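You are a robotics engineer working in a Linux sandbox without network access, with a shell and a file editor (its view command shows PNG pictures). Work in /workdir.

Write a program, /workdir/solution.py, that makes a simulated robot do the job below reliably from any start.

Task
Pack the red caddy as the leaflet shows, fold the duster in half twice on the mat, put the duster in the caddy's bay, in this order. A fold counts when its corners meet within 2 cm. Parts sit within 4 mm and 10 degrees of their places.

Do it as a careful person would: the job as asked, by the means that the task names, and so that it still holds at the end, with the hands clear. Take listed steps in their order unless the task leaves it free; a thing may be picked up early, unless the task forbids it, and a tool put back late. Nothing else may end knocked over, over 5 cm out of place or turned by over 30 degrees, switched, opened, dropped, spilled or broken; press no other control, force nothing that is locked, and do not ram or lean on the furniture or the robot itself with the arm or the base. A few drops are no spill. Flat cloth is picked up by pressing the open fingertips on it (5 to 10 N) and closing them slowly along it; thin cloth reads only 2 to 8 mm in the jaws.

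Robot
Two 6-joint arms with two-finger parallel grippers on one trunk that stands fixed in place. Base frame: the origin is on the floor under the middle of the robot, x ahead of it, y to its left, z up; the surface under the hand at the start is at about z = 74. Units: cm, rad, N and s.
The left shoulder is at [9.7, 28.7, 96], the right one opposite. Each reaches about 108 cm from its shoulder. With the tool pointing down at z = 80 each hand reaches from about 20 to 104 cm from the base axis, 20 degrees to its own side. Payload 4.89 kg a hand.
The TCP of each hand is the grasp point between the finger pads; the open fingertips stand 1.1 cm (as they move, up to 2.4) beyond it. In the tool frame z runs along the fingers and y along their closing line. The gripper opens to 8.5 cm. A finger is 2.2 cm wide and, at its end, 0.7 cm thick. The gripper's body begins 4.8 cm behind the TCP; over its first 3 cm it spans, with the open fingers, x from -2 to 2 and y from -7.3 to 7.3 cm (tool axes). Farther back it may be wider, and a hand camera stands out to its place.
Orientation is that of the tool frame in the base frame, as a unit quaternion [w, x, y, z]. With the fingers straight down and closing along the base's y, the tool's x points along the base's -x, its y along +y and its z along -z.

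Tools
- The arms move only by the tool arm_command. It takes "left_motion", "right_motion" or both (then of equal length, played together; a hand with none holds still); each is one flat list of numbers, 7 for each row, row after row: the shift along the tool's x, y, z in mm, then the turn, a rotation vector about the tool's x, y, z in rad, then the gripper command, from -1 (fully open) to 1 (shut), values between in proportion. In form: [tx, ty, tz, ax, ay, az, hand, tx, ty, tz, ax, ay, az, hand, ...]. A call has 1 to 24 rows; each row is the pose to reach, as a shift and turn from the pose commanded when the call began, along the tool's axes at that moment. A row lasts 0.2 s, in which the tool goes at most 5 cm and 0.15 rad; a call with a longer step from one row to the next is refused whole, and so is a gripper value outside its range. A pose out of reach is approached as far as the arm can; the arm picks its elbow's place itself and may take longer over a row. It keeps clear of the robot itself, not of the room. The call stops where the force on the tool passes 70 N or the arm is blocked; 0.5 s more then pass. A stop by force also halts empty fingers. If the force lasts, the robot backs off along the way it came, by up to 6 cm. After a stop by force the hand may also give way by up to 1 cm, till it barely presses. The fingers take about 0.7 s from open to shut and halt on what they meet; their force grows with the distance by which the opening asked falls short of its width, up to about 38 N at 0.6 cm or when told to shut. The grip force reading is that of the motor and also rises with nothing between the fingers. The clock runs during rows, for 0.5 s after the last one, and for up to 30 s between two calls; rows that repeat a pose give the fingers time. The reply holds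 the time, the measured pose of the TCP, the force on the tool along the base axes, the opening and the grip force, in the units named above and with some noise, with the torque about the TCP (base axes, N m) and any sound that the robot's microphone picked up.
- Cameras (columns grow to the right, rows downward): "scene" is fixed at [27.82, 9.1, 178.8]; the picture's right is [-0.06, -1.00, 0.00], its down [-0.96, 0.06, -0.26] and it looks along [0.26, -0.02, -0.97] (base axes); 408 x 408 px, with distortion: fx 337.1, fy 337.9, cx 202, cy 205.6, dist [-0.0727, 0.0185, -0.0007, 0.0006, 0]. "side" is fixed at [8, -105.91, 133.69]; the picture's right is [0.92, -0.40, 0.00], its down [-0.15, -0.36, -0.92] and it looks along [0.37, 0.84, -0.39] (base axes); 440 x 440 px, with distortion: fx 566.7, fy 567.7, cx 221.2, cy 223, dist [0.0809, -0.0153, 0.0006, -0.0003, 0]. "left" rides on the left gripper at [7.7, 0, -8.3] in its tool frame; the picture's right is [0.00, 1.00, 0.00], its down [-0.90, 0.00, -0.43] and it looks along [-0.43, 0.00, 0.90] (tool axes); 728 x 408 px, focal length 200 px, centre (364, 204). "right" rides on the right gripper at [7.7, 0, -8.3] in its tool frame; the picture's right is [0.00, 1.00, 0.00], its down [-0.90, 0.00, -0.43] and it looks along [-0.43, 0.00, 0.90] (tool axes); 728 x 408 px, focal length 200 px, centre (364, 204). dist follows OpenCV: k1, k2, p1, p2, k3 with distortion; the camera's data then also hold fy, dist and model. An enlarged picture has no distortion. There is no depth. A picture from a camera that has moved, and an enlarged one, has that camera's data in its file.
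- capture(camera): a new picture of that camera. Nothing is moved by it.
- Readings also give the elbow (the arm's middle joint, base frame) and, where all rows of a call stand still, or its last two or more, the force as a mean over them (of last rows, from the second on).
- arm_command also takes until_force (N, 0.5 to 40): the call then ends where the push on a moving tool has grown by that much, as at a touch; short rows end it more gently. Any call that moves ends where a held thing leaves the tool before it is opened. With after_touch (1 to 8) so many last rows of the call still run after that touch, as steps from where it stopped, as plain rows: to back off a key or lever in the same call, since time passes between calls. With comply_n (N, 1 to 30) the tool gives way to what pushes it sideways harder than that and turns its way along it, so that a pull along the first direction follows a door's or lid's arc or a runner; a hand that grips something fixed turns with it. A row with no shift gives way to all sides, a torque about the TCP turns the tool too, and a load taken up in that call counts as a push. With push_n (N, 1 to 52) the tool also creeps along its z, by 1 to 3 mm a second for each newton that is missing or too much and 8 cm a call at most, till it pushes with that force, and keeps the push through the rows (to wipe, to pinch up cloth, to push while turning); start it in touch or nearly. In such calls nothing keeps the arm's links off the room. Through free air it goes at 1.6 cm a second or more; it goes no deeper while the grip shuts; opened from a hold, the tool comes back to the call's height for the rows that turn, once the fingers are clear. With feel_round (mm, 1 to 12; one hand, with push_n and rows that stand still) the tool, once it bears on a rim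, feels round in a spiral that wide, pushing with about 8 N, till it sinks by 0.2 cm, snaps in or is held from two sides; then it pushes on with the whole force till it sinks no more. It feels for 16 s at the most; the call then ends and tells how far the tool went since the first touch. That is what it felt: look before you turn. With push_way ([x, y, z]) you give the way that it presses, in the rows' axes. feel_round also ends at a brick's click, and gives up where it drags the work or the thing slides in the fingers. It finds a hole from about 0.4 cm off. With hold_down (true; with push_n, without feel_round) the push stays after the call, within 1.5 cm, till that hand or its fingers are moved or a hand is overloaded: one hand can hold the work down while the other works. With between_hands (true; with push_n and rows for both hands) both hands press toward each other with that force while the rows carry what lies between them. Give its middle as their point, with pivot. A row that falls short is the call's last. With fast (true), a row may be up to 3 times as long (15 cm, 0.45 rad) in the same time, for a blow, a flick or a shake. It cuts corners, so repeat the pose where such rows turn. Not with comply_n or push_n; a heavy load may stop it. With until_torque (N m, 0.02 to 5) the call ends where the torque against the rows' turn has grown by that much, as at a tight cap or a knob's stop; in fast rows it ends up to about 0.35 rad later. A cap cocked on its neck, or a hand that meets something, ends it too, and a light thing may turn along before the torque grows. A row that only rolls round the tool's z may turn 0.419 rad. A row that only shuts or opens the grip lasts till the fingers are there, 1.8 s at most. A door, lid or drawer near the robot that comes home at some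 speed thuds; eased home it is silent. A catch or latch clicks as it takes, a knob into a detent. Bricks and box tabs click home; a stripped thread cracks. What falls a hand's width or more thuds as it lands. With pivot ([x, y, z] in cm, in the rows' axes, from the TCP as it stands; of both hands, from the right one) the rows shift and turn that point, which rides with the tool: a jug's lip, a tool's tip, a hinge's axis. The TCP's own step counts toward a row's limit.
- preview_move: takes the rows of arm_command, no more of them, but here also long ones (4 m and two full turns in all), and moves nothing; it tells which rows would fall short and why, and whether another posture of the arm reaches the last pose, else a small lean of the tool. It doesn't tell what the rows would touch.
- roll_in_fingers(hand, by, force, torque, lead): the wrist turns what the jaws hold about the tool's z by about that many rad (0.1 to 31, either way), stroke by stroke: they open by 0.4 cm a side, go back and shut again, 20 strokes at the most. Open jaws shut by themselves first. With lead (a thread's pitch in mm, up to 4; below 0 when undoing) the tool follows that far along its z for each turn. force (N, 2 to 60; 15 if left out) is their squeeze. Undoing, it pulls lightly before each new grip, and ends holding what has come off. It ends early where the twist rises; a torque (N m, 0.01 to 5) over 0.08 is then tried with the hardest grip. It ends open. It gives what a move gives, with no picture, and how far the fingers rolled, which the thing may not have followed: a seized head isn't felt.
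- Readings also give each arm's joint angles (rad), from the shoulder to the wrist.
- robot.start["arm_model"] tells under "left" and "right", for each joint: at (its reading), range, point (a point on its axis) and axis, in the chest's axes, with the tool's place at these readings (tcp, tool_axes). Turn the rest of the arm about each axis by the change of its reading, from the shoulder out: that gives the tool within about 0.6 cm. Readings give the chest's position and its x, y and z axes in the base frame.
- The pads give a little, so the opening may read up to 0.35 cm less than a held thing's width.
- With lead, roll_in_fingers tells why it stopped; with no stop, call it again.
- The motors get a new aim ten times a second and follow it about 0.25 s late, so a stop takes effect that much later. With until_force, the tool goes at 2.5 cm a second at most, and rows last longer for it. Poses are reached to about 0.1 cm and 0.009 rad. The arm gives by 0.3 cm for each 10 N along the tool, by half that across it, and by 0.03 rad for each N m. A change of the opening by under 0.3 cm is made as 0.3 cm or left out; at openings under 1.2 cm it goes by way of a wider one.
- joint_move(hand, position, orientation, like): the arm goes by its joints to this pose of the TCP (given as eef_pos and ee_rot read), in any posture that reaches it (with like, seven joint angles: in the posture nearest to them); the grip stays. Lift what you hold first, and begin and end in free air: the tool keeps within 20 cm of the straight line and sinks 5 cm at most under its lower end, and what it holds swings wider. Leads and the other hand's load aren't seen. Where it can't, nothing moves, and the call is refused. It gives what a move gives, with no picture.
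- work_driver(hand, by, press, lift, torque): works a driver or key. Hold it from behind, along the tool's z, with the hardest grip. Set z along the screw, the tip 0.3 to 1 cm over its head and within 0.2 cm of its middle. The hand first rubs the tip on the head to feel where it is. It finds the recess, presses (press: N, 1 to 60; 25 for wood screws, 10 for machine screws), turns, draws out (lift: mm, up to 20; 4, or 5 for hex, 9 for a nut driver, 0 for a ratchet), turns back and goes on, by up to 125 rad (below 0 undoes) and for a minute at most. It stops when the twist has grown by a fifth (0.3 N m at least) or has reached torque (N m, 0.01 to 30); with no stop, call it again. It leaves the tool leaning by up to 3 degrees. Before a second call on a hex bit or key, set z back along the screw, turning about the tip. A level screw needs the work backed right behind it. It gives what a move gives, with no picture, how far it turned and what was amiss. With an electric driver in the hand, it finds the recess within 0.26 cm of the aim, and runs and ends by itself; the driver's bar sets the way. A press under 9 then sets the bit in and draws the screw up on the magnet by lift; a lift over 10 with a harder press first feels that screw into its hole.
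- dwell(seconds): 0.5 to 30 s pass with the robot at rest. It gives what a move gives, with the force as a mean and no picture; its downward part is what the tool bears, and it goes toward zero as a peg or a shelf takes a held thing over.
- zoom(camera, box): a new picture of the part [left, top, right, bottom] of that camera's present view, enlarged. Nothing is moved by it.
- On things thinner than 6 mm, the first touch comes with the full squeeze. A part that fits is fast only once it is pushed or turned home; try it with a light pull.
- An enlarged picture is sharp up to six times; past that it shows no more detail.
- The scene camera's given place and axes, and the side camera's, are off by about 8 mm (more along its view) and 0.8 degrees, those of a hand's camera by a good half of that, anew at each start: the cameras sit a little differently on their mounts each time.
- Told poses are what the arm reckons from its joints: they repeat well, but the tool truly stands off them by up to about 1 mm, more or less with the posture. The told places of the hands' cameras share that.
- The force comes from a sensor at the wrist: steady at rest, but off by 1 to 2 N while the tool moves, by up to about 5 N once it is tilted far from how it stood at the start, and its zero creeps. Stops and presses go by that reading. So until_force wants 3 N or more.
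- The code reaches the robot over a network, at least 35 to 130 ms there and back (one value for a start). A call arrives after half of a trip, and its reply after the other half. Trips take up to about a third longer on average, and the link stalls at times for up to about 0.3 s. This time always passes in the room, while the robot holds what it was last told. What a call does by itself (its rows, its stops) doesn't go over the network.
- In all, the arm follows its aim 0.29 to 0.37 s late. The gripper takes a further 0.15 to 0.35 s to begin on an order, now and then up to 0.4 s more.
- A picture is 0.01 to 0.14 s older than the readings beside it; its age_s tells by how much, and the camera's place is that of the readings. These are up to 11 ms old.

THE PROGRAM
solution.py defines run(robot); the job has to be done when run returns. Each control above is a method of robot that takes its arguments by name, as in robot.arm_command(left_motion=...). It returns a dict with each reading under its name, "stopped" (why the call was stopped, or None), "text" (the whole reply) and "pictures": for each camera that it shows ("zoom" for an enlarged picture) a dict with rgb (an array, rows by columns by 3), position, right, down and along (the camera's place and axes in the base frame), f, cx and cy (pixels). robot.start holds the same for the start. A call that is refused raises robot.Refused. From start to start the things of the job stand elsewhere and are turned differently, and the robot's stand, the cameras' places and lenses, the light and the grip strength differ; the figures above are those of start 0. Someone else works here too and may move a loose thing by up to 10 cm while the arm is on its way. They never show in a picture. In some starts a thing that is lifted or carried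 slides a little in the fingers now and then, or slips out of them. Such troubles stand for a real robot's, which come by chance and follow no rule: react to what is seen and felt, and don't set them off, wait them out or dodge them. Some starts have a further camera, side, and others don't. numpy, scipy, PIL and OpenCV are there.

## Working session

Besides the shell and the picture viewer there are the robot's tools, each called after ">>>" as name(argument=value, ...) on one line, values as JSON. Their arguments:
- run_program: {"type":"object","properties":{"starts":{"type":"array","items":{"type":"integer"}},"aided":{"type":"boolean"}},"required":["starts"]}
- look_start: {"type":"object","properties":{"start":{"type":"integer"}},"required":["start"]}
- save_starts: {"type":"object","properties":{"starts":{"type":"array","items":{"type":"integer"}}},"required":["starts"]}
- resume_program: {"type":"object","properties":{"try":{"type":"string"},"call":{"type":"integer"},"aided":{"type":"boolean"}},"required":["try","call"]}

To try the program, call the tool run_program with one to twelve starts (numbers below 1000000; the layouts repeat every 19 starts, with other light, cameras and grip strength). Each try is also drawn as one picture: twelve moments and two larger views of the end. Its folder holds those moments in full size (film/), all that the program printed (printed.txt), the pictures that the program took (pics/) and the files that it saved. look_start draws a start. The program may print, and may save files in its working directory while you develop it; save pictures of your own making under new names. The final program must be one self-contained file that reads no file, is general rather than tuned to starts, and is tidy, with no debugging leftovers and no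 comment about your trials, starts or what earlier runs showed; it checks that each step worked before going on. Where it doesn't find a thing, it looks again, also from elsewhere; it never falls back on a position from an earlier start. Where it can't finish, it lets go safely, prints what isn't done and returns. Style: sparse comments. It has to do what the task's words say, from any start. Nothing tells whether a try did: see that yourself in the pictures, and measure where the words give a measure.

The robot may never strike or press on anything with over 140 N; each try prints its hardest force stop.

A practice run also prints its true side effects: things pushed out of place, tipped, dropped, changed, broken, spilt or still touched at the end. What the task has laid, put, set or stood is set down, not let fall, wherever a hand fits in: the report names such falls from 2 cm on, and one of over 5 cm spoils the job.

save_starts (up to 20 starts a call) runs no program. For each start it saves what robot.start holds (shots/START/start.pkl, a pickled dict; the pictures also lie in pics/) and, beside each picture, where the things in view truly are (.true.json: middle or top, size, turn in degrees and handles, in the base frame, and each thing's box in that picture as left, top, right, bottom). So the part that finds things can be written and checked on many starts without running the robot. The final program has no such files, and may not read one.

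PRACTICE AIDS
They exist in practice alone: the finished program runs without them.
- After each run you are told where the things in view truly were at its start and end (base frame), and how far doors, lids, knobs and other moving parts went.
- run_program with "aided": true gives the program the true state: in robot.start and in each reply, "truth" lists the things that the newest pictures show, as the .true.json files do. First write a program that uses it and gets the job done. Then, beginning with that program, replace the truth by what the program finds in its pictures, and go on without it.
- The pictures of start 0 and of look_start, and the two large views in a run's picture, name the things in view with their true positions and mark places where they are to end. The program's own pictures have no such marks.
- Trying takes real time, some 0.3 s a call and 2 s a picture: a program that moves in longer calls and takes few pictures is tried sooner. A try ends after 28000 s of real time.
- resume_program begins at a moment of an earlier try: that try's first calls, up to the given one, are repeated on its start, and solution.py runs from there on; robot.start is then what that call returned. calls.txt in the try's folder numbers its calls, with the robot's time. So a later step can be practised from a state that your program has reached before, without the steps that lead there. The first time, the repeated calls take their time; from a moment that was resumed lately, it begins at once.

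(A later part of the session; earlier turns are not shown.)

```bash
cd /workdir; ls; wc -l src/*.py; cat w/p.py; cat w/build.sh; cat src/fold.py
```

```text
pics
runs
shots
solution.py
src
start0
w
   287 src/cloth.py
   331 src/cloth_old.py
    68 src/dbg.py
    16 src/e1.py
    37 src/e10.py
    47 src/e11.py
    26 src/e12.py
    35 src/e13.py
    26 src/e14.py
    19 src/e15.py
    21 src/e16.py
    49 src/e17.py
    63 src/e18.py
    25 src/e19.py
    25 src/e2.py
    23 src/e20.py
    22 src/e21.py
    56 src/e22.py
    40 src/e23.py
    32 src/e24.py
    72 src/e25.py
    26 src/e26.py
    30 src/e27.py
    64 src/e28.py
    57 src/e29.py
    21 src/e3.py
     9 src/e30.py
    15 src/e31.py
    48 src/e32.py
    38 src/e33.py
    12 src/e34.py
    10 src/e35.py
     8 src/e36.py
    26 src/e37.py
    14 src/e4.py
    19 src/e5.py
    25 src/e6.py
    15 src/e7.py
    62 src/e8.py
    51 src/e9.py
   106 src/edges.py
    29 src/exp1.py
    27 src/exp10.py
    29 src/exp11.py
    48 src/exp12.py
    17 src/exp13.py
    83 src/exp14.py
    51 src/exp2.py
    24 src/exp3.py
    38 src/exp4.py
    42 src/exp5.py
    27 src/exp6.py
    30 src/exp7.py
    61 src/exp8.py
    53 src/exp9.py
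   100 src/explib.py
    32 src/explib2.py
    33 src/explib3.py
    20 src/explib4.py
    38 src/explib5.py
   329 src/fold.py
   105 src/job.py
    81 src/mat.py
   233 src/motion.py
   140 src/outline.py
   388 src/pack.py
    14 src/pack0.py
   171 src/things.py
   153 src/things_old.py
   117 src/view.py
  4489 total
Job.until=900
VA,VB=((0.0,3.8,2.3),(0.0,5.2,3.2),(0.0,6.0,4.0)),((0.0,5.2,3.7),(0.0,6.0,4.0))
VARIANTS={**dict.fromkeys((0,3,4,13),(2.4,HEM)),**dict.fromkeys((1,10),(3.2,HEM)),**dict.fromkeys((5,17),(1.5,VA)),**dict.fromkeys((2,6),(1.5,VB)),**dict.fromkeys((8,11),(None,None))}
Job.variant=VARIANTS[2]
_run=run
def run(robot):
    Job.variant=VARIANTS[layout_of(robot)]; log('VARIANT',Job.variant); _run(robot)
cd /workdir; cat src/motion.py src/view.py src/edges.py src/things.py src/mat.py src/pack.py src/outline.py src/cloth.py src/fold.py src/job.py "$@" > solution.py; python -c "import solution"


RIM = 0.9


class Duster:
    """Spreads the duster, folds it twice and puts it away."""

    def __init__(self, job):
        self.job, self.rig, self.hands = job, job.rig, ClothHands(job)
        self.site, self.arms = self.hands.site, self.hands.arms
        self.rig.soft_work, self.held = True, None
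        self.first_way = flat(0.75 * np.pi)
        self.second_way = leftward(self.first_way)

    def silhouette(self, view):
        blobs = cv2.findContours(yellow(view.rgb), cv2.RETR_EXTERNAL, cv2.CHAIN_APPROX_NONE)[0]
        outlines = [Outline(view.on_level(blob[:, 0], CLOTH_LEVEL + 0.2)[:, :2], view) for blob in blobs
                    if cv2.contourArea(blob) > 150 and in_picture(view, blob[:, 0], 1).all()]
        return max((outline for outline in outlines if 70 < outline.area < 950 and norm(outline.centre - self.site[:2]) < 62),
                   key=lambda outline: outline.area, default=None)

    def look(self, near=None):
        self.hands.park()
        scene = self.job.scene
        outline = self.silhouette(scene.close_up(block(self.site if near is None else near, (24, 24), TABLE, TABLE)))
        for view in () if outline else self.job.sightings():
            rough = self.silhouette(view)
            if rough:
                self.hands.park()
                return self.silhouette(scene.close_up(block(rough.centre, (24, 24), TABLE, TABLE))) or rough
        if not outline:
            raise Failed('the duster was not found')
        return outline

    def look_closely(self, near=None):
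        outline = self.look(near)
        around = outline.centre + 1.3 * (outline.points - outline.centre)
        return self.silhouette(self.job.scene.close_up(np.insert(around, 2, CLOTH_LEVEL, axis=1))) or outline

    def unevenness(self, outline):
        """How far the sides and how far the tips are from those of the duster lying flat, in cm."""
        q = outline.quadrangle(self.site[2])
        sides = np.linalg.norm(q - np.roll(q, 1, 0), axis=1)
        border = np.array([np.linspace(a, b, 10, endpoint=False) for a, b in zip(q, np.roll(q, 1, 0))])
        gaps = np.linalg.norm(border[:, :, None] - outline.points, axis=-1).min(-1)
        log(f'   sides {sides.round(1)} gaps {gaps[:, 0].round(1)} {gaps[:, 2:9].max():.1f} skew {norm(q[0] - q[2]) - norm(q[1] - q[3]):.1f}')  #DBG
        skew = abs(norm(q[0] - q[2]) - norm(q[1] - q[3]))
        return max(0.7 * (DUSTER_SIDE - sides.min()), gaps[:, 2:9].max(), 0.45 * skew), (gaps[:, 0] * [1, 0.6, 0.6, 1]).max()

    def iron(self, outline, unroll):
        """Draws the corners out square. A tip tucked under is rolled out by shifting the whole duster away from it."""
        middle, ahead, _ = outline.frame(self.site[2])
        q, outs = outline.quadrangle(self.site[2]), [flat(bearing(ahead) + np.pi / 4 + k * np.pi / 2) for k in range(4)]
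        tips = [outline.leaves(corner - 5 * out, out) for corner, out in zip(q, outs)]
        gaps = [(corner - tip) @ out for corner, tip, out in zip(q, tips, outs)]
        missing = [max(0, DUSTER_SIDE / np.sqrt(2) - (tip - middle) @ out) for tip, out in zip(tips, outs)]

        def stroke(pair, plan):
            self.hands.iron({arm: (Spot(tips[k] - inset * outs[k], bearing(-outs[k])), tips[k] + (run - inset) * outs[k], press)
                             for arm, k in zip(self.arms, (pair, pair + 2)) for inset, run, press in [plan(k)]})

        worst = int(np.argmax(gaps))
        shift = 2 * gaps[worst] + 0.5
        if unroll and gaps[worst] > 0.7 and outside(local(self.job.mat, q - shift * outs[worst]), MAT_SIZE).max() < 3:
            log('   unroll', worst, gaps[worst])  #DBG
            return stroke(worst % 2, lambda k: (gaps[k] + 0.65, -shift, 0.0) if k == worst else (2.5, shift + 0.4, 0.1))
        for pair in sorted((0, 1), key=lambda k: sum(missing[k::2])):
            if max(missing[pair::2]) >= min(0.6, max(missing)):
                stroke(pair, lambda k: (1.3, 1.3 + missing[k], 0.0))

    def best_edge(self, outline):
        """The two cleanest corners that lie an edge apart."""
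        def flaw(k):
            was_held = self.held is not None and (outline.point(k) - outline.centre) @ unit(self.held - outline.centre) > 4
            return (abs(outline.corner(k)[0] - np.pi / 2) * 4 + 2 * was_held
                    + max(0, 14 - min(outline.straight(k, 1), outline.straight(k, -1))) / 5)

        flaws = {k: flaw(k) for k in outline.tips()}
        edges = {(a, b): outline.point(a) - outline.point(b) for a, b in product(flaws, flaws) if a < b}
        costs = {(a, b): flaws[a] + flaws[b] + abs(norm(edge) - DUSTER_SIDE) / 2 + abs(unit(edge) @ flat(self.site[2] / 2))
                 for (a, b), edge in edges.items() if norm(edge) > 18}
        return min(costs, key=costs.get, default=None)

    def next_step(self, outline):
        """Names the step that leads on from a heap by way of a kite and a triangle to a square."""
        first, second = (outline.point(k) for k in outline.ends())
        apex = outline.point(outline.apex())
        if outside(local(self.job.mat, outline.centre), MAT_SIZE) > -4 or outside(local(self.job.caddy, outline.points), CADDY_SIZE).min() < -1.5:
            return 'fetch'
        if outline.area > 470 and self.best_edge(outline):
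            return 'edge'
        if norm(first - second) < 32:
            return 'tip'
        wide = abs((apex - first) @ leftward(unit(second - first))) > 15
        return 'triangle' if wide and min(norm(apex - first), norm(apex - second)) > 21.5 else 'kite'

    def open_further(self, outline, step):
        """Does such a step; gives the place where the held part was laid."""
        hands, ends = self.hands, sorted(outline.ends(), key=lambda k: outline.corner(k)[0])
        if step == 'edge':
            a, b = self.best_edge(outline)
            inset = self.job.variant[1][0][2] if self.job.variant[0] else 0
            return hands.lay_by_two([self.at_hem(outline, a, b), self.at_hem(outline, b, a)], outline.centre, inset * (inset > 2))
        if step == 'triangle':
            return self.open_triangle(outline.spot(outline.apex(), 6), outline.point(ends[0]))
        if step == 'kite':
            return hands.lay_by_two([outline.spot(k).pinches(AT_TIP) for k in ends], outline.centre)
        if step == 'tip':
            end = ends[0] if self.held is None else max(ends, key=lambda k: norm(outline.point(k) - self.held))
            return hands.lay_by_one(outline.spot(end), AT_TIP, outline.centre)
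        spots = [Spot(point, bearing(outline.centre - point)) for point in outline.points[::4]]
        spots = [spot for spot in spots if hands.is_free(spot.point + 2.5 * flat(spot.inward), 4.6)]
        if not spots:
            raise Failed('the duster lies where it cannot be taken')
        wanted = self.site[:2] if step == 'fetch' else outline.point(outline.apex())
        spot = min(spots, key=lambda spot: norm(spot.point - wanted))
        return hands.lay_by_one(spot, AT_HEAP if step == 'fetch' else (*ON_TOP, *AT_TIP), outline.centre)

    def open_triangle(self, apex, end):
        """Slides the upper of the two corners at the apex out beyond the lower one, and takes it with one end."""
        out = -flat(apex.inward)
        self.hands.slide({self.hands.arm_for(apex.point): (apex.point - 5 * out, 5.5 * out)})
        outline = self.look()
        corner = int((outline.points @ out).argmax())
        self.job.show(f'   slid {(outline.point(corner) - apex.point) @ out:.1f}')  #DBG
        end = min(outline.ends(), key=lambda k: norm(outline.point(k) - end))
        return self.hands.lay_by_two([self.at_hem(outline, corner, end, True), outline.spot(end).pinches((ALONG, *AT_TIP) if self.job.variant[0] is None else AT_TIP)], outline.centre)

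    def at_hem(self, outline, k, other, apex=False):
        onward, ways = self.job.variant
        if onward is None:
            return outline.spot(k).pinches((ALONG, (np.pi / 2, 3.4, 1.1), WIDE, BROAD))
        if apex and ways[0][2] > 2:
            onward, ways = 2.4, HEM
        return outline.hem_spot(k, outline.way_round(k, other), onward).pinches(ways) + outline.spot(k).pinches((ALONG, ACROSS, BROAD))

    def spread_out(self, near=None):
        """Gives the outline once the duster lies flat on the mat."""
        steps, ironed = [], 0
        for _ in range(45):
            if self.rig.reply['clock'] > self.job.until: raise Failed('time')  #DBG
            outline = self.look(near)
            self.job.keep('round', outline.view, outline=outline.points)  #DBG
            self.job.show(f'round {len(steps)} area {outline.area:.0f}')  #DBG
            on_mat = outside(local(self.job.mat, outline.centre), MAT_SIZE) < -8
            bent, blunt = self.unevenness(outline) if outline.area > 640 and on_mat else (np.inf, np.inf)
            if max(bent, blunt) < 0.6 + 0.1 * ironed:
                return outline
            if ironed < 3 and bent < 3.0 - 0.6 * ironed:
                log('  iron', round(bent, 1), round(blunt, 1))  #DBG
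                self.iron(outline, ironed == 1)
                ironed += 1
                continue
            if bent < 0.6 + 0.04 * len(steps) and blunt < 0.9 + 0.04 * len(steps):
                return outline
            step = self.next_step(outline)
            if steps[-(4 if step == 'edge' else 2):] == [step] * (4 if step == 'edge' else 2):
                step = 'flank'
            log('  ' + step)  #DBG
            steps, ironed = steps + [step], 0
            self.held = self.open_further(outline, step)
            near = outline.centre if self.held is None else None
        raise Failed('the duster could not be spread out')

    def fold_once(self, outline):
        """Lifts the duster by the middles of two edges and lays it down doubled, the upper half a little short."""
        hands, (middle, ahead, across) = self.hands, outline.frame(self.site[2])
        middle = middle + 0.65 * RIM * ahead
        swing = wrap(bearing(self.first_way) - np.pi / 2 - bearing(across))
        aims = {arm: hands.aim(arm, outline.leaves(middle, arm.side * across) - arm.side * 1.4 * across,
                               bearing(across) + np.pi / 2, 5.6, arm.side * across, swing) for arm in self.arms}
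        if not all(aims.values()):
            return False
        hands.touch(aims)
        hands.gather(self.arms, 0.25, 12, 2)
        return hands.lay_doubled(self.first_way, swing, self.site[:2] + 2 * self.first_way)

    def even_hems(self):
        """Slides the upper half until it leaves an even rim of the lower half bare; gives the strip's outline, or None."""
        for attempt in range(6):
            strip = self.look_closely()
            q, (middle, way, onward) = strip.quadrangle(bearing(self.first_way)), strip.frame(bearing(self.first_way))
            self.job.keep('strip', strip.view, names=self.job.names, outline=strip.points)  #DBG
            if not (340 < strip.area < 470 and 25.5 < norm(q[0] + q[1] - q[2] - q[3]) / 2 < 30.5):
                self.job.show(f'  STRIP bad {strip.area:.0f}')  #DBG
                return None
            bare = top_layer_inset(strip.view, q[1], q[2], CLOTH_LEVEL + 0.3)
            if not bare.any():
                widths = [norm(strip.leaves(middle + x * onward, way) - strip.leaves(middle + x * onward, -way)) for x in (9.3, 0, -9.3)]
                bare = np.minimum(0, DUSTER_SIDE - 2 * np.array(widths))
            self.job.show(f'  STRIP {strip.area:.0f} bare {bare.round(1)}')  #DBG
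            excess = bare - RIM
            if np.abs(excess[::2]).max() < 0.3 + 0.06 * attempt and abs(excess[1]) < 0.25 + 0.03 * attempt:
                return strip
            mean, slope, strokes = (excess.sum() + excess[1]) / 4, (excess[0] - excess[2]) / 18.6, {}
            for arm in self.arms:
                x = -arm.side * 10.0
                pull = mean + slope * x
                from_crease = 10.5 if pull > -0.2 else 5.0
                point = strip.leaves(middle + x * onward, way) - (from_crease - max(0, pull) / 2) * way
                strokes[arm] = point, 1.1 * (-pull * way - slope * from_crease * onward)
            self.hands.slide(strokes)
        return None

    def hem_seen(self, hem, way):
        """The outermost edge near this point, as the right hand's camera sees it."""
        view = self.job.hand_camera.close_up(block(hem, (4, 4), CLOTH_LEVEL, CLOTH_LEVEL))
        self.job.keep('hem', view)  #DBG
        steps = np.arange(-3, 3, 0.05)
        points = hem + np.linspace(-3, 3, 9)[:, None, None] * leftward(way) + steps[:, None] * way
        seen = sample(yellow(view.rgb), view.project(np.insert(points, 2, CLOTH_LEVEL, axis=-1)))
        return hem + way * np.percentile(steps[seen.argmax(1)], 70)

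    def fold_again(self, strip):
        """The same across the strip. Fingers gather only what they touch, so one hand leans onto the bare rim."""
        hands, (left, right) = self.hands, self.arms
        middle, way, onward = strip.frame(bearing(self.first_way))
        hem, crease = (strip.leaves(middle - 0.3 * onward, side * way) for side in (-1, 1))

        def aim(arm, edge, inset, lean):
            return hands.aim(arm, edge - arm.side * way * inset, bearing(onward), 5.6, arm.side * way, lean=lean)

        aims = {left: aim(left, crease, 1.6, 0.35), right: aim(right, hem, 0.85, 0.4)}
        if not all(aims.values()):
            return False
        hands.hover(aims, 8)
        hands.hover(aims, 3)
        aims[right] = aim(right, self.hem_seen(hem, way), 0.85, 0.4) or aims[right]
        hands.touch(aims, 3)
        hands.gather(self.arms, 0.25, 12, 2, 2.8 * onward)
        self.job.keep('ends', self.job.hand_camera.whole())  #DBG
        self.job.show(f'  gathered {[a.opening for a in self.arms]}')  #DBG
        return hands.lay_doubled(onward, 0, self.site[:2] + 5 * onward)

    def top_tip(self, packet, way):
        """The outermost corner on the packet's open sides, and how far inside it the top layer's tip lies."""
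        q, level = packet.quadrangle(bearing(way)), self.hands.level(packet.centre) + 0.7
        hem, end = top_layer_inset(packet.view, q[1], q[2], level), top_layer_inset(packet.view, q[2], q[3], level)
        _, way, onward = packet.frame(bearing(way))
        near = packet.points[np.linalg.norm(packet.points - q[2], axis=1) < 6]
        corner = q[2] if len(near) == 0 else (near @ way).min() * way + (near @ onward).min() * onward
        log('   insets', hem.round(1), end.round(1), 'size', np.ptp(packet.points @ way).round(1), np.ptp(packet.points @ onward).round(1))  #DBG
        return corner, max(0, 1.25 * hem[2] - 0.25 * hem[0]) * way + max(0, 1.25 * end[0] - 0.25 * end[2]) * onward

    def corner_gap(self, packet, way):
        """How far apart the four corners lie, judged by the top tip and by the packet's excess size."""
        self.job.keep('packet', packet.view, names=self.job.names, outline=packet.points, way=way)  #DBG
        if not 165 < packet.area < 240:
            return np.inf
        excess = np.sqrt(np.prod(cv2.minAreaRect(packet.points.astype(np.float32))[1])) - DUSTER_SIDE / 2
        gap = norm(self.top_tip(packet, way)[1])
        self.job.show(f'  PACKET {packet.area:.0f} gap {gap:.1f} excess {excess:.2f}')  #DBG
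        return max(gap, 2.4 * excess)

    def even_corners(self):
        """Draws the top layer's tip out toward the others where it falls short."""
        for attempt in range(3):
            packet = self.look_closely()
            if attempt == 2 or not 1.5 < self.corner_gap(packet, self.first_way) < 3.5:
                break
            corner, gap = self.top_tip(packet, self.first_way)
            if norm(gap) < 1.5:
                break
            inward = unit(self.first_way + self.second_way)
            self.hands.slide({self.rig.left: (corner + gap + 2 * inward, -unit(gap) * min(1.6, norm(gap) - 0.8))}, 0.03)
        return packet

    def put_in_bay(self, outline, high=4.2):
        """Draws the folded duster by its second crease over the rim, low enough for it to stay flat."""
        hands, arm, caddy = self.hands, self.rig.right, self.job.caddy
        middle, way, _ = outline.frame(bearing(self.second_way))
        bay, inward = place(caddy, BAY_PLACE), flat(caddy[2] - np.pi / 2)
        swing = wrap(bearing(inward) - bearing(way))
        aim = hands.aim(arm, outline.leaves(middle, way) - 2.3 * way, bearing(way), 6.0, swing=swing)
        if aim is None:
            return False
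        aim['rot'] = turn(np.cross(UP, at(way, 0)) * 0.06) @ aim['rot']
        hands.touch({arm: aim})
        hands.gather([arm], count=7, shift=-2.6 * way)
        log('   carry', arm.opening)  #DBG
        if not hands.holding([arm]):
            hands.release([arm])
            return False
        start, rot = hands.tip(arm)[:2], arm.rot
        knots = np.array([start, start + 6 * way, bay - 14 * inward, bay - 6 * inward])

        def leg(xy, height, share=1.0):
            return dict(**arm.leaning(at(xy, CLOTH_LEVEL + height), turn(UP * swing * share) @ rot), step=1.5)

        curve = [leg([(1 - t) ** 3, 3 * t * (1 - t) ** 2, 3 * t * t * (1 - t), t ** 3] @ knots, min(high, 1.5 + 5 * t), t)
                 for t in np.linspace(0, 1, 9)[1:]]
        landing = [leg(bay + along * inward, height) for along, height in ((0, high), (3, high - 1), (4.5, 1.5), (3, 0.6))]
        arm.follow(leg(start + way, 1.5, 0), *curve, *landing)
        hands.release([arm])
        return True

    def fold(self, near):
        """Gives the outline of the duster folded twice, or None."""
        outline = self.spread_out(near)
        self.job.name_corners(self, outline)  #DBG
        self.held = None
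        strip = self.fold_once(outline) and self.even_hems()
        return self.even_corners() if strip and self.fold_again(strip) else None

    def seen_in_bay(self):
        """The duster's outline if it lies within the bay."""
        job = self.job
        job.stand_aside(self.rig.right)
        job.follow_caddy()
        packet = self.silhouette(job.scene.close_up(place(job.caddy, block(BAY_PLACE, (12, 12), TABLE, TABLE + RIM_TOP))))
        log('  in bay', packet and outside(local(job.caddy, packet.points) - BAY_PLACE, BAY_SIZE).max())  #DBG
        return packet if packet and outside(local(job.caddy, packet.points) - BAY_PLACE, BAY_SIZE).max() < 1 else None

    def fold_and_stow(self):
        """Begins afresh with the spreading whenever a fold or the stowing has come out badly."""
        near = place(self.job.mat, (10, 30))
        for allowed in (1.65, 1.7, 1.75, 1.8, 1.9, 1.9, np.inf):
            packet, near = self.fold(near), None
            if not packet or self.corner_gap(packet, self.first_way) > allowed:
                continue
            self.job.follow_caddy()
            if not (self.put_in_bay(packet) or self.put_in_bay(self.look_closely())):
                continue
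            packet, near = self.seen_in_bay(), place(self.job.caddy, BAY_PLACE)
            if self.job.frame: self.job.frame = (near, flat(self.job.caddy[2] + np.pi / 2), flat(self.job.caddy[2]), self.job.names)  #DBG
            if packet and self.corner_gap(packet, -flat(self.job.caddy[2])) < min(2.0, allowed + 0.3):
                return
        raise Failed('the duster does not lie neatly folded in the bay')
```

```bash
cd /workdir; cat src/cloth.py
```

```text
# Ways to pinch: turn of the closing line from the tip's bisector, opening, and how far inside. A tip shut in the jaws stays crimped.
ACROSS, BROAD, WIDE = (np.pi / 2, 4.2, 1.8), (np.pi / 2, 5.5, 2.8), (0.0, 5.5, 2.2)
ON_TOP = (np.pi / 2, 6.0, 4.2), (0.0, 6.0, 5.2)
AT_TIP, AT_HEAP = (ACROSS, BROAD, *ON_TOP), (BROAD, *ON_TOP, WIDE)
ALONG, HEM = (0.0, 3.2, 1.1), ((0.0, 3.4, 1.1), (0.0, 4.8, 1.7), (0.0, 5.6, 3.0))
EMPTY = 0.125


class ClothHands:
    """Pinching, sliding and laying cloth."""

    def __init__(self, job):
        self.job, self.rig = job, job.rig
        self.arms = self.rig.left, self.rig.right
        nearer = np.clip(local(job.mat, (55, job.mat[1])), (-1.8, -3.3), (0, 3.3))
        self.site = np.r_[place(job.mat, nearer), job.mat[2]]

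    def park(self, arms=None):
        """Takes the hands out of the scene camera's view, and first apart where they block each other."""
        for _ in range(3):
            legs = {}
            for arm in arms or self.arms:
                spot = np.array([min(self.site[0] - 8, 58), self.site[1] + arm.side * 40, 99])
                high = arm.within_reach(at(arm.pos, max(arm.pos[2], 90)), arm.rot)
                aside, roll = high + (spot - high) * [0.2, 0.6, 0.6], arm.roll(arm.pos, arm.rot)
                eased = tool_down(arm.radial(aside) - np.clip(roll, -2.2, 2.2)) if abs(roll) > 2.2 else None
                legs[arm] = [dict(pos=high), dict(pos=aside, rot=eased), dict(pos=spot, rot=tool_down(arm.radial(spot) - np.clip(roll, -1.6, 1.6)))]
            if not self.rig.together({arm: leg for arm, leg in legs.items() if norm(leg[-1]['pos'] - arm.pos) > 1} or legs):
                return
            for arm, other in (self.arms, self.arms[::-1]):
                arm.move(arm.pos + at(5 * unit((arm.pos - other.pos)[:2]), 2), step=1.5)

    def level(self, point):
        if outside(local(self.job.caddy, point), CADDY_SIZE) < 0:
            return TABLE + BAY_FLOOR
        return CLOTH_LEVEL if outside(local(self.job.mat, point), MAT_SIZE) < 0.8 else TABLE

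    def is_free(self, point, room):
        """Whether fingers that need this much room keep off the caddy's walls and parts."""
        point = local(self.job.caddy, point)
        return outside(point, CADDY_SIZE) > room or outside(point - BAY_PLACE, BAY_SIZE) < -room

    @staticmethod
    def tip(arm):
        return arm.pos + arm.rot[:, 2] * tip_length(0)

    @staticmethod
    def holding(arms):
        return all(arm.opening > EMPTY for arm in arms)

    def room(self, poses, obstacles=None):
        """How far the hand stays from the packed parts and the leaflet."""
        points = np.vstack([pos + hand_points(round(width)) @ rot.T for pos, rot, width in poses])
        return room_left(points, obstacles or self.job.packer.obstacles(None, caddy=False))

    def carrying(self, arm, tip, rot):
        """The pose that holds the fingertips at `tip`, leaned for reach and away from the tall parts in the caddy."""
        for lean in np.arange(0, 0.41, 0.1):
            pose = arm.leaning(tip, turn(-heading(self.site[2]) * lean) @ rot)
            if self.room([(pose['pos'], pose['rot'], 3)], self.job.packer.parts_around()) > 2.5:
                break
        return pose

    def aim(self, arm, point, closing, width, away=None, swing=0.0, lean=0.0, strokes=()):
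        """Pose that sets both fingertips round the point, with reach and room for the strokes; the camera goes toward `away` if it can."""
        def strain(rot):
            roll = arm.roll(at(point, 77), rot)
            return max(0, abs(roll) - 2.7, abs(roll - swing) - 2.6)

        def cost(rot):
            return 10 * strain(rot) + 0.2 * abs(arm.roll(at(point, 77), rot)) - (0 if away is None else rot[:2, 0] @ unit(away))

        first, second = sorted((tool_down(closing + side * np.pi / 2) for side in (1, -1)), key=cost)
        for upright, more in product((first,) if strain(second) else (first, second), sorted(np.arange(-0.6, 0.61, 0.05), key=abs)):
            axis = upright[:, 1] * (np.sign(np.cross(UP, at(away, 0)) @ upright[:, 1]) if lean else 1)
            rot = turn(axis * (lean + more)) @ upright
            pos = at(point, self.level(point) + 1.1 * abs(rot[2, 0])) - rot[:, 2] * tip_length(width)
            places = [pos + at(shift, 0) for shift in ((0, 0), *strokes)]
            if (min(arm.slack(p + height * UP, rot) for p in places for height in (0, 3)) > 0.7
                    and self.room([(p, rot, width) for p in places]) > 0.9):
                return dict(pos=pos, rot=rot, width=width)
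        return None

    def hover(self, aims, high):
        def legs(arm, aim, least):
            goal = arm.within_reach(aim['pos'] + high * UP, aim['rot'], 0.7)
            return [dict(pos=arm.within_reach(at(arm.pos, max(arm.pos[2], aim['pos'][2] + 3, least)), arm.rot, 0.3)),
                    {**aim, 'pos': arm.within_reach(at(goal, max(goal[2], least)), aim['rot'], 0.7)}, dict(pos=goal)]

        if min(self.room(arm.path(*legs(arm, aim, 0)), self.job.packer.parts_around()) for arm, aim in aims.items()) > 1.5:
            self.rig.together({arm: legs(arm, aim, 0)[:2] for arm, aim in aims.items()})
        else:
            self.rig.together({arm: legs(arm, aim, TABLE + 17) for arm, aim in aims.items()})

    def touch(self, aims, high=8.0):
        self.hover(aims, high)
        self.rig.together({arm: [dict(pos=aim['pos'] + 1.5 * UP, step=3)] for arm, aim in aims.items()})
        self.land(aims)

    def land(self, aims):
        for (arm, aim), force in product(aims.items(), (3, 6)):
            if force == 3 or arm.pos[2] - aim['pos'][2] > 0.6:
                arm.move(aim['pos'] - 0.7 * UP, step=0.3, until_force=force)

    def draw(self, shifts, lift=4.0):
        """Presses by the downward part of each shift, slides by the rest and lifts."""
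        self.rig.together({arm: [dict(pos=arm.pos + shift * UP), dict(pos=arm.pos + shift, step=0.55), dict(count=2),
                                 dict(pos=arm.pos + at(shift, lift), step=1.5)] for arm, shift in shifts.items()})

    def gather(self, arms, press=0.3, count=6, lag=0, shift=(0, 0)):
        """Presses the open fingertips down and shuts them along the cloth; the hand rises `lag` rows after them as they lengthen."""
        shares = np.clip(np.arange(-lag, count + lag + 1) / count, 0, 1)
        self.rig.play({arm: [(arm.pos + at(np.multiply(shift, late), -press)
                              - arm.rot[:, 2] * (tip_length(arm.width * (1 - late)) - tip_length(arm.width)), arm.rot, arm.width * (1 - share))
                             for late, share in zip(shares, shares[lag:])] for arm in arms})

    def release(self, arms, width=3.0):
        self.rig.together({arm: [dict(width=width), dict(pos=arm.pos - 4 * arm.rot[:, 2], step=1.5),
                                 dict(pos=arm.within_reach(arm.pos - 4 * arm.rot[:, 2] + 4 * UP, arm.rot))] for arm in arms})

    def pinch(self, arm, pinches, away=None, swing=0.0):
        for point, closing, width in pinches:
            aim = self.aim(arm, point, closing, width, away, swing)
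            if aim is None or not self.is_free(point, width / 2 + 1.3):
                continue
            self.touch({arm: aim}, 3.5 if norm(self.tip(arm)[:2] - point) < 4 else 9)
            self.gather([arm], count=2)
            arm.move(arm.pos + 2.5 * UP, step=1.3)
            log(f'   pinch {arm.name} {width} w {arm.opening} {self.job.rel(arm)}')  #DBG
            if self.holding([arm]):
                return True
        return False

    def pinch_two(self, pinches):
        """Pinches two spots, one with each hand; gives the hands' axes at the pinch, or None."""
        points = [choices[0][0] for choices in pinches]

        def cost(arms):
            apart = sum(arm.side * point for arm, point in zip(arms, points))
            facing = bearing(apart) - np.pi / 2
            poses = {arm: (at(point, 77), tool_down(facing - arm.side * np.pi / 2)) for arm, point in zip(arms, points)}
            return (abs(wrap(facing - self.site[2] / 2)) + 0.3 * max(0, 7 - self.rig.clearance(*(poses[arm] for arm in self.arms)))
                    + 0.2 * sum(max(0, 1 - arm.slack(*pose)) for arm, pose in poses.items()))

        first, second = min((self.arms, self.arms[::-1]), key=cost)
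        apart = first.side * (points[0] - points[1])
        swing = wrap(self.site[2] - bearing(apart) + np.pi / 2)
        if not self.pinch(first, pinches[0], first.side * apart, swing):
            return None
        upright, lean = {first: first.rot}, np.clip((24 - norm(apart)) / 20, 0, 0.75)
        if lean > 0.05:
            first.move(**first.leaning(self.tip(first), turn(np.cross(UP, at(first.side * unit(apart), 0)) * lean) @ first.rot))
        if not self.pinch(second, pinches[1], second.side * apart, swing):
            first.move(first.pos - 1.8 * UP, step=1)
            return self.release([first])
        upright[second] = second.rot
        return {arm: turn(UP * (bearing(rot[:, 1]) - np.pi / 2)) @ tool_down(0) for arm, rot in upright.items()}

    def lay_by_two(self, pinches, centre, inset=0.0):
        """Hangs the cloth taut between both hands, shakes it out and draws it onto the mat; gives the place of the held edge."""
        upright = self.pinch_two(pinches)
        if not upright:
            return None
        left, right = (self.tip(arm)[:2] for arm in self.arms)
        middle, gap, facing = (left + right) / 2, max(norm(left - right), 21), bearing(left - right) - np.pi / 2
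        way = -1 if (centre - middle) @ flat(facing) > 0 else 1
        swing, top = wrap(self.site[2] - facing), DUSTER_SIDE + 2

        def stage(xy, height, gap, share=1.0, **pace):
            side = heading(facing + swing * share + np.pi / 2) * gap / 2
            return {arm: dict(**self.carrying(arm, at(xy, CLOTH_LEVEL + height) + arm.side * side, turn(UP * swing * share) @ upright[arm]), **pace)
                    for arm in self.arms}

        def go(stages, **options):
            return self.rig.together({arm: [s[arm] for s in stages] for arm in self.arms}, **options)

        def along(distance):
            return place(self.site, [way * distance, np.interp(distance, (-12, 4), (3, 0))])

        lifted, start = middle + 0.7 * (centre - middle), along(-17)
        stages = [stage(lifted, share * top, gap, 0, step=3) for share in (0.7, 1)]
        stages += [stage(lifted + (start - lifted) * t, top, gap, t) for t in np.linspace(0, 1, 2 + int(abs(swing) / 0.3))[1:]]
        go(stages + stages[-1:] * 2)
        go([stage(start, top, 33.5, step=0.4)], until_force=3)
        gap = norm(self.tip(self.arms[0]) - self.tip(self.arms[1])) - 0.8
        log(f'   taut {gap:.1f} way {way} {[a.opening for a in self.arms]}')  #DBG
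        diagonal = gap > 29
        go([stage(start, top, gap)])
        if self.holding(self.arms):
            go([stage(along(s - 16), top + 2, gap, step=14) for s in (-3, -3, 7, 7, -3, -3, 7, 7, 0, 0, 0, 0, 0)], fast=True)
        if not self.holding(self.arms):
            log('   LOST')  #DBG
            empty, other = sorted(self.arms, key=lambda arm: arm.opening)
            self.park([empty])
            return self.draw_out(other, self.tip(other)) if self.holding([other]) else None
        width, ridge, end = pinches[0][0][2], inset > 2, 14.2 - inset
        landing = ((-12, 17, 3), (4, 5, 3), (9, 2.5, 2), (8.5, 0.7, 1)) if diagonal else ((-17, top - 2.5, 2.5), (-7, top - 7, 2.5), (end - 6.5, 8, 3), (end, 2.5, 2), (end, 0.7, 1))
        go([stage(along(distance), height, gap, step=step) for distance, height, step in landing])
        if ridge and not diagonal:
            go([stage(along(end), 0.1, gap, step=0.4)])
            shift = way * heading(self.site[2])
            self.rig.together({arm: [dict(pos=arm.pos + shift * (width / 2 + 0.3) + UP * (tip_length(width) - tip_length(0) + width / 2 * abs(arm.rot[2, 1])), width=width, count=8)]
                               for arm in self.arms})
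            self.draw({arm: shift * 1.2 for arm in self.arms})
            return along(end)
        self.release(self.arms)
        return along(landing[-1][0])

    def arm_for(self, point):
        return max(self.arms, key=lambda arm: min(2, arm.slack(at(point, 78), tool_down(0))) + 0.02 * arm.side * (local(self.site, point)[1] + 10))

    def lay_by_one(self, spot, ways, centre):
        arm = self.arm_for(spot.point)
        return self.draw_out(arm, centre) if self.pinch(arm, spot.pinches(ways)) else None

    def draw_out(self, arm, centre):
        """Hangs the cloth from one hand and draws it out across the mat; gives the place of the held end."""
        start, end = place(self.site, [10 * arm.side, 22]), place(self.site, [-9 * arm.side, -13])
        way, rot = unit(end - start), tool_down(bearing(arm.rot[:, 1]) - np.pi / 2)
        swing = np.clip(arm.roll(at(start, 110), rot), -2.2, 2.2) - arm.roll(at(start, 110), rot)
        arm.follow(dict(**arm.leaning(at(centre, 100), rot), step=3), *(
            dict(**self.carrying(arm, at(xy, CLOTH_LEVEL + height), turn(-UP * swing) @ rot), step=step, count=count) for xy, height, step, count in
            ((start, 39, 4, 1), (start, 39, 4, 3), (start + 7 * way, 32, 2.5, 1), (end - 8 * way, 7, 3, 1), (end + way, 3, 2, 1), (end, 0.8, 1, 1))))
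        self.release([arm])
        return end

    def lay_doubled(self, way, swing, centre, drop=11.3):
        """Lifts the ridge that both hands hold until its two halves hang, and draws them out flat behind it."""
        self.rig.together({arm: [dict(count=2)] for arm in self.arms})
        log('   ridge', [a.opening for a in self.arms])  #DBG
        if not self.holding(self.arms):
            self.release(self.arms)
            return False
        tips, rots = {arm: self.tip(arm)[:2] for arm in self.arms}, {arm: arm.rot for arm in self.arms}
        middle, over = sum(tips.values()) / 2, np.cross(UP, at(way, 0))

        def go(*stages):
            legs = {arm: [] for arm in self.arms}
            for (xy, height, share, tilt, step), arm in product(stages, self.arms):
                spin = turn(UP * swing * share)
                tip = at(xy, CLOTH_LEVEL + height) + spin @ at(tips[arm] - middle, 0)
                legs[arm].append(dict(**arm.leaning(tip, turn(over * tilt) @ spin @ rots[arm], 1.0), step=step))
            self.rig.together(legs)

        end = centre + (drop / 2 - 1) * way
        start = end - 22 * way
        go((middle, drop + 5, 0, 0, 1.5), *((middle + (start - middle) * t, drop + 5, t, 0, 2.5) for t in (0.5, 1, 1, 1)))
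        self.job.show('   hang')  #DBG
        go(*((end - back * way, height, 1, tilt, 1.2) for back, height, tilt in
             ((22, drop + 1, 0), (12, drop - 2, 0.25), (6, drop / 2 + 0.4, 0.45), (0, 1.6, 0.7))))
        held = self.holding(self.arms)
        self.job.show(f'   laid {[a.opening for a in self.arms]}')  #DBG
        self.release(self.arms, 2.4)
        return held

    def iron(self, strokes):
        """Comes down on tips from outside, which uncurls them, and draws the fingertips to their goals; strokes holds a Spot, a goal and a press for each arm."""
        aims, outs = {}, {arm: -flat(stroke[0].inward) for arm, stroke in strokes.items()}
        for arm, (spot, goal, _) in strokes.items():
            aim = self.aim(arm, spot.point, spot.inward, 0.0, outs[arm], strokes=[goal - spot.point, 1.5 * outs[arm]])
            if aim and self.is_free(goal, 1.8):
                aims[arm] = aim
        if len(aims) == 2 and self.rig.clearance(*((aims[arm]['pos'], aims[arm]['rot']) for arm in self.arms)) < 3:
            for arm in self.arms:
                self.park()
                self.iron({arm: strokes[arm]})
        elif aims:
            above = {arm: aim['pos'] + at(2 * outs[arm], 0) for arm, aim in aims.items()}
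            self.hover({arm: {**aim, 'pos': above[arm]} for arm, aim in aims.items()}, 5)
            self.rig.together({arm: [dict(pos=above[arm] + 2.5 * UP, step=2), dict(pos=aim['pos'] + 0.6 * UP, step=0.8)] for arm, aim in aims.items()})
            self.land(aims)
            self.draw({arm: at(strokes[arm][1] - strokes[arm][0].point, -strokes[arm][2]) for arm in aims})

    def slide(self, strokes, press=0.08):
        """Presses fingertips on the top layer and slides it; strokes holds a point and a shift for each arm."""
        aims = {}
        for arm, (point, shift) in strokes.items():
            options = (self.aim(arm, point, bearing(arm.rot[:, 1]) + angle, 0.0, arm.rot[:2, 0], strokes=[shift])
                       for angle in (0, 0.6, -0.6, 1.2, -1.2))
            aim = next(filter(None, options), None)
            if aim:
                aims[arm] = aim
        if aims:
            self.touch(aims, 6)
            self.draw({arm: at(strokes[arm][1], -press) for arm in aims})
```

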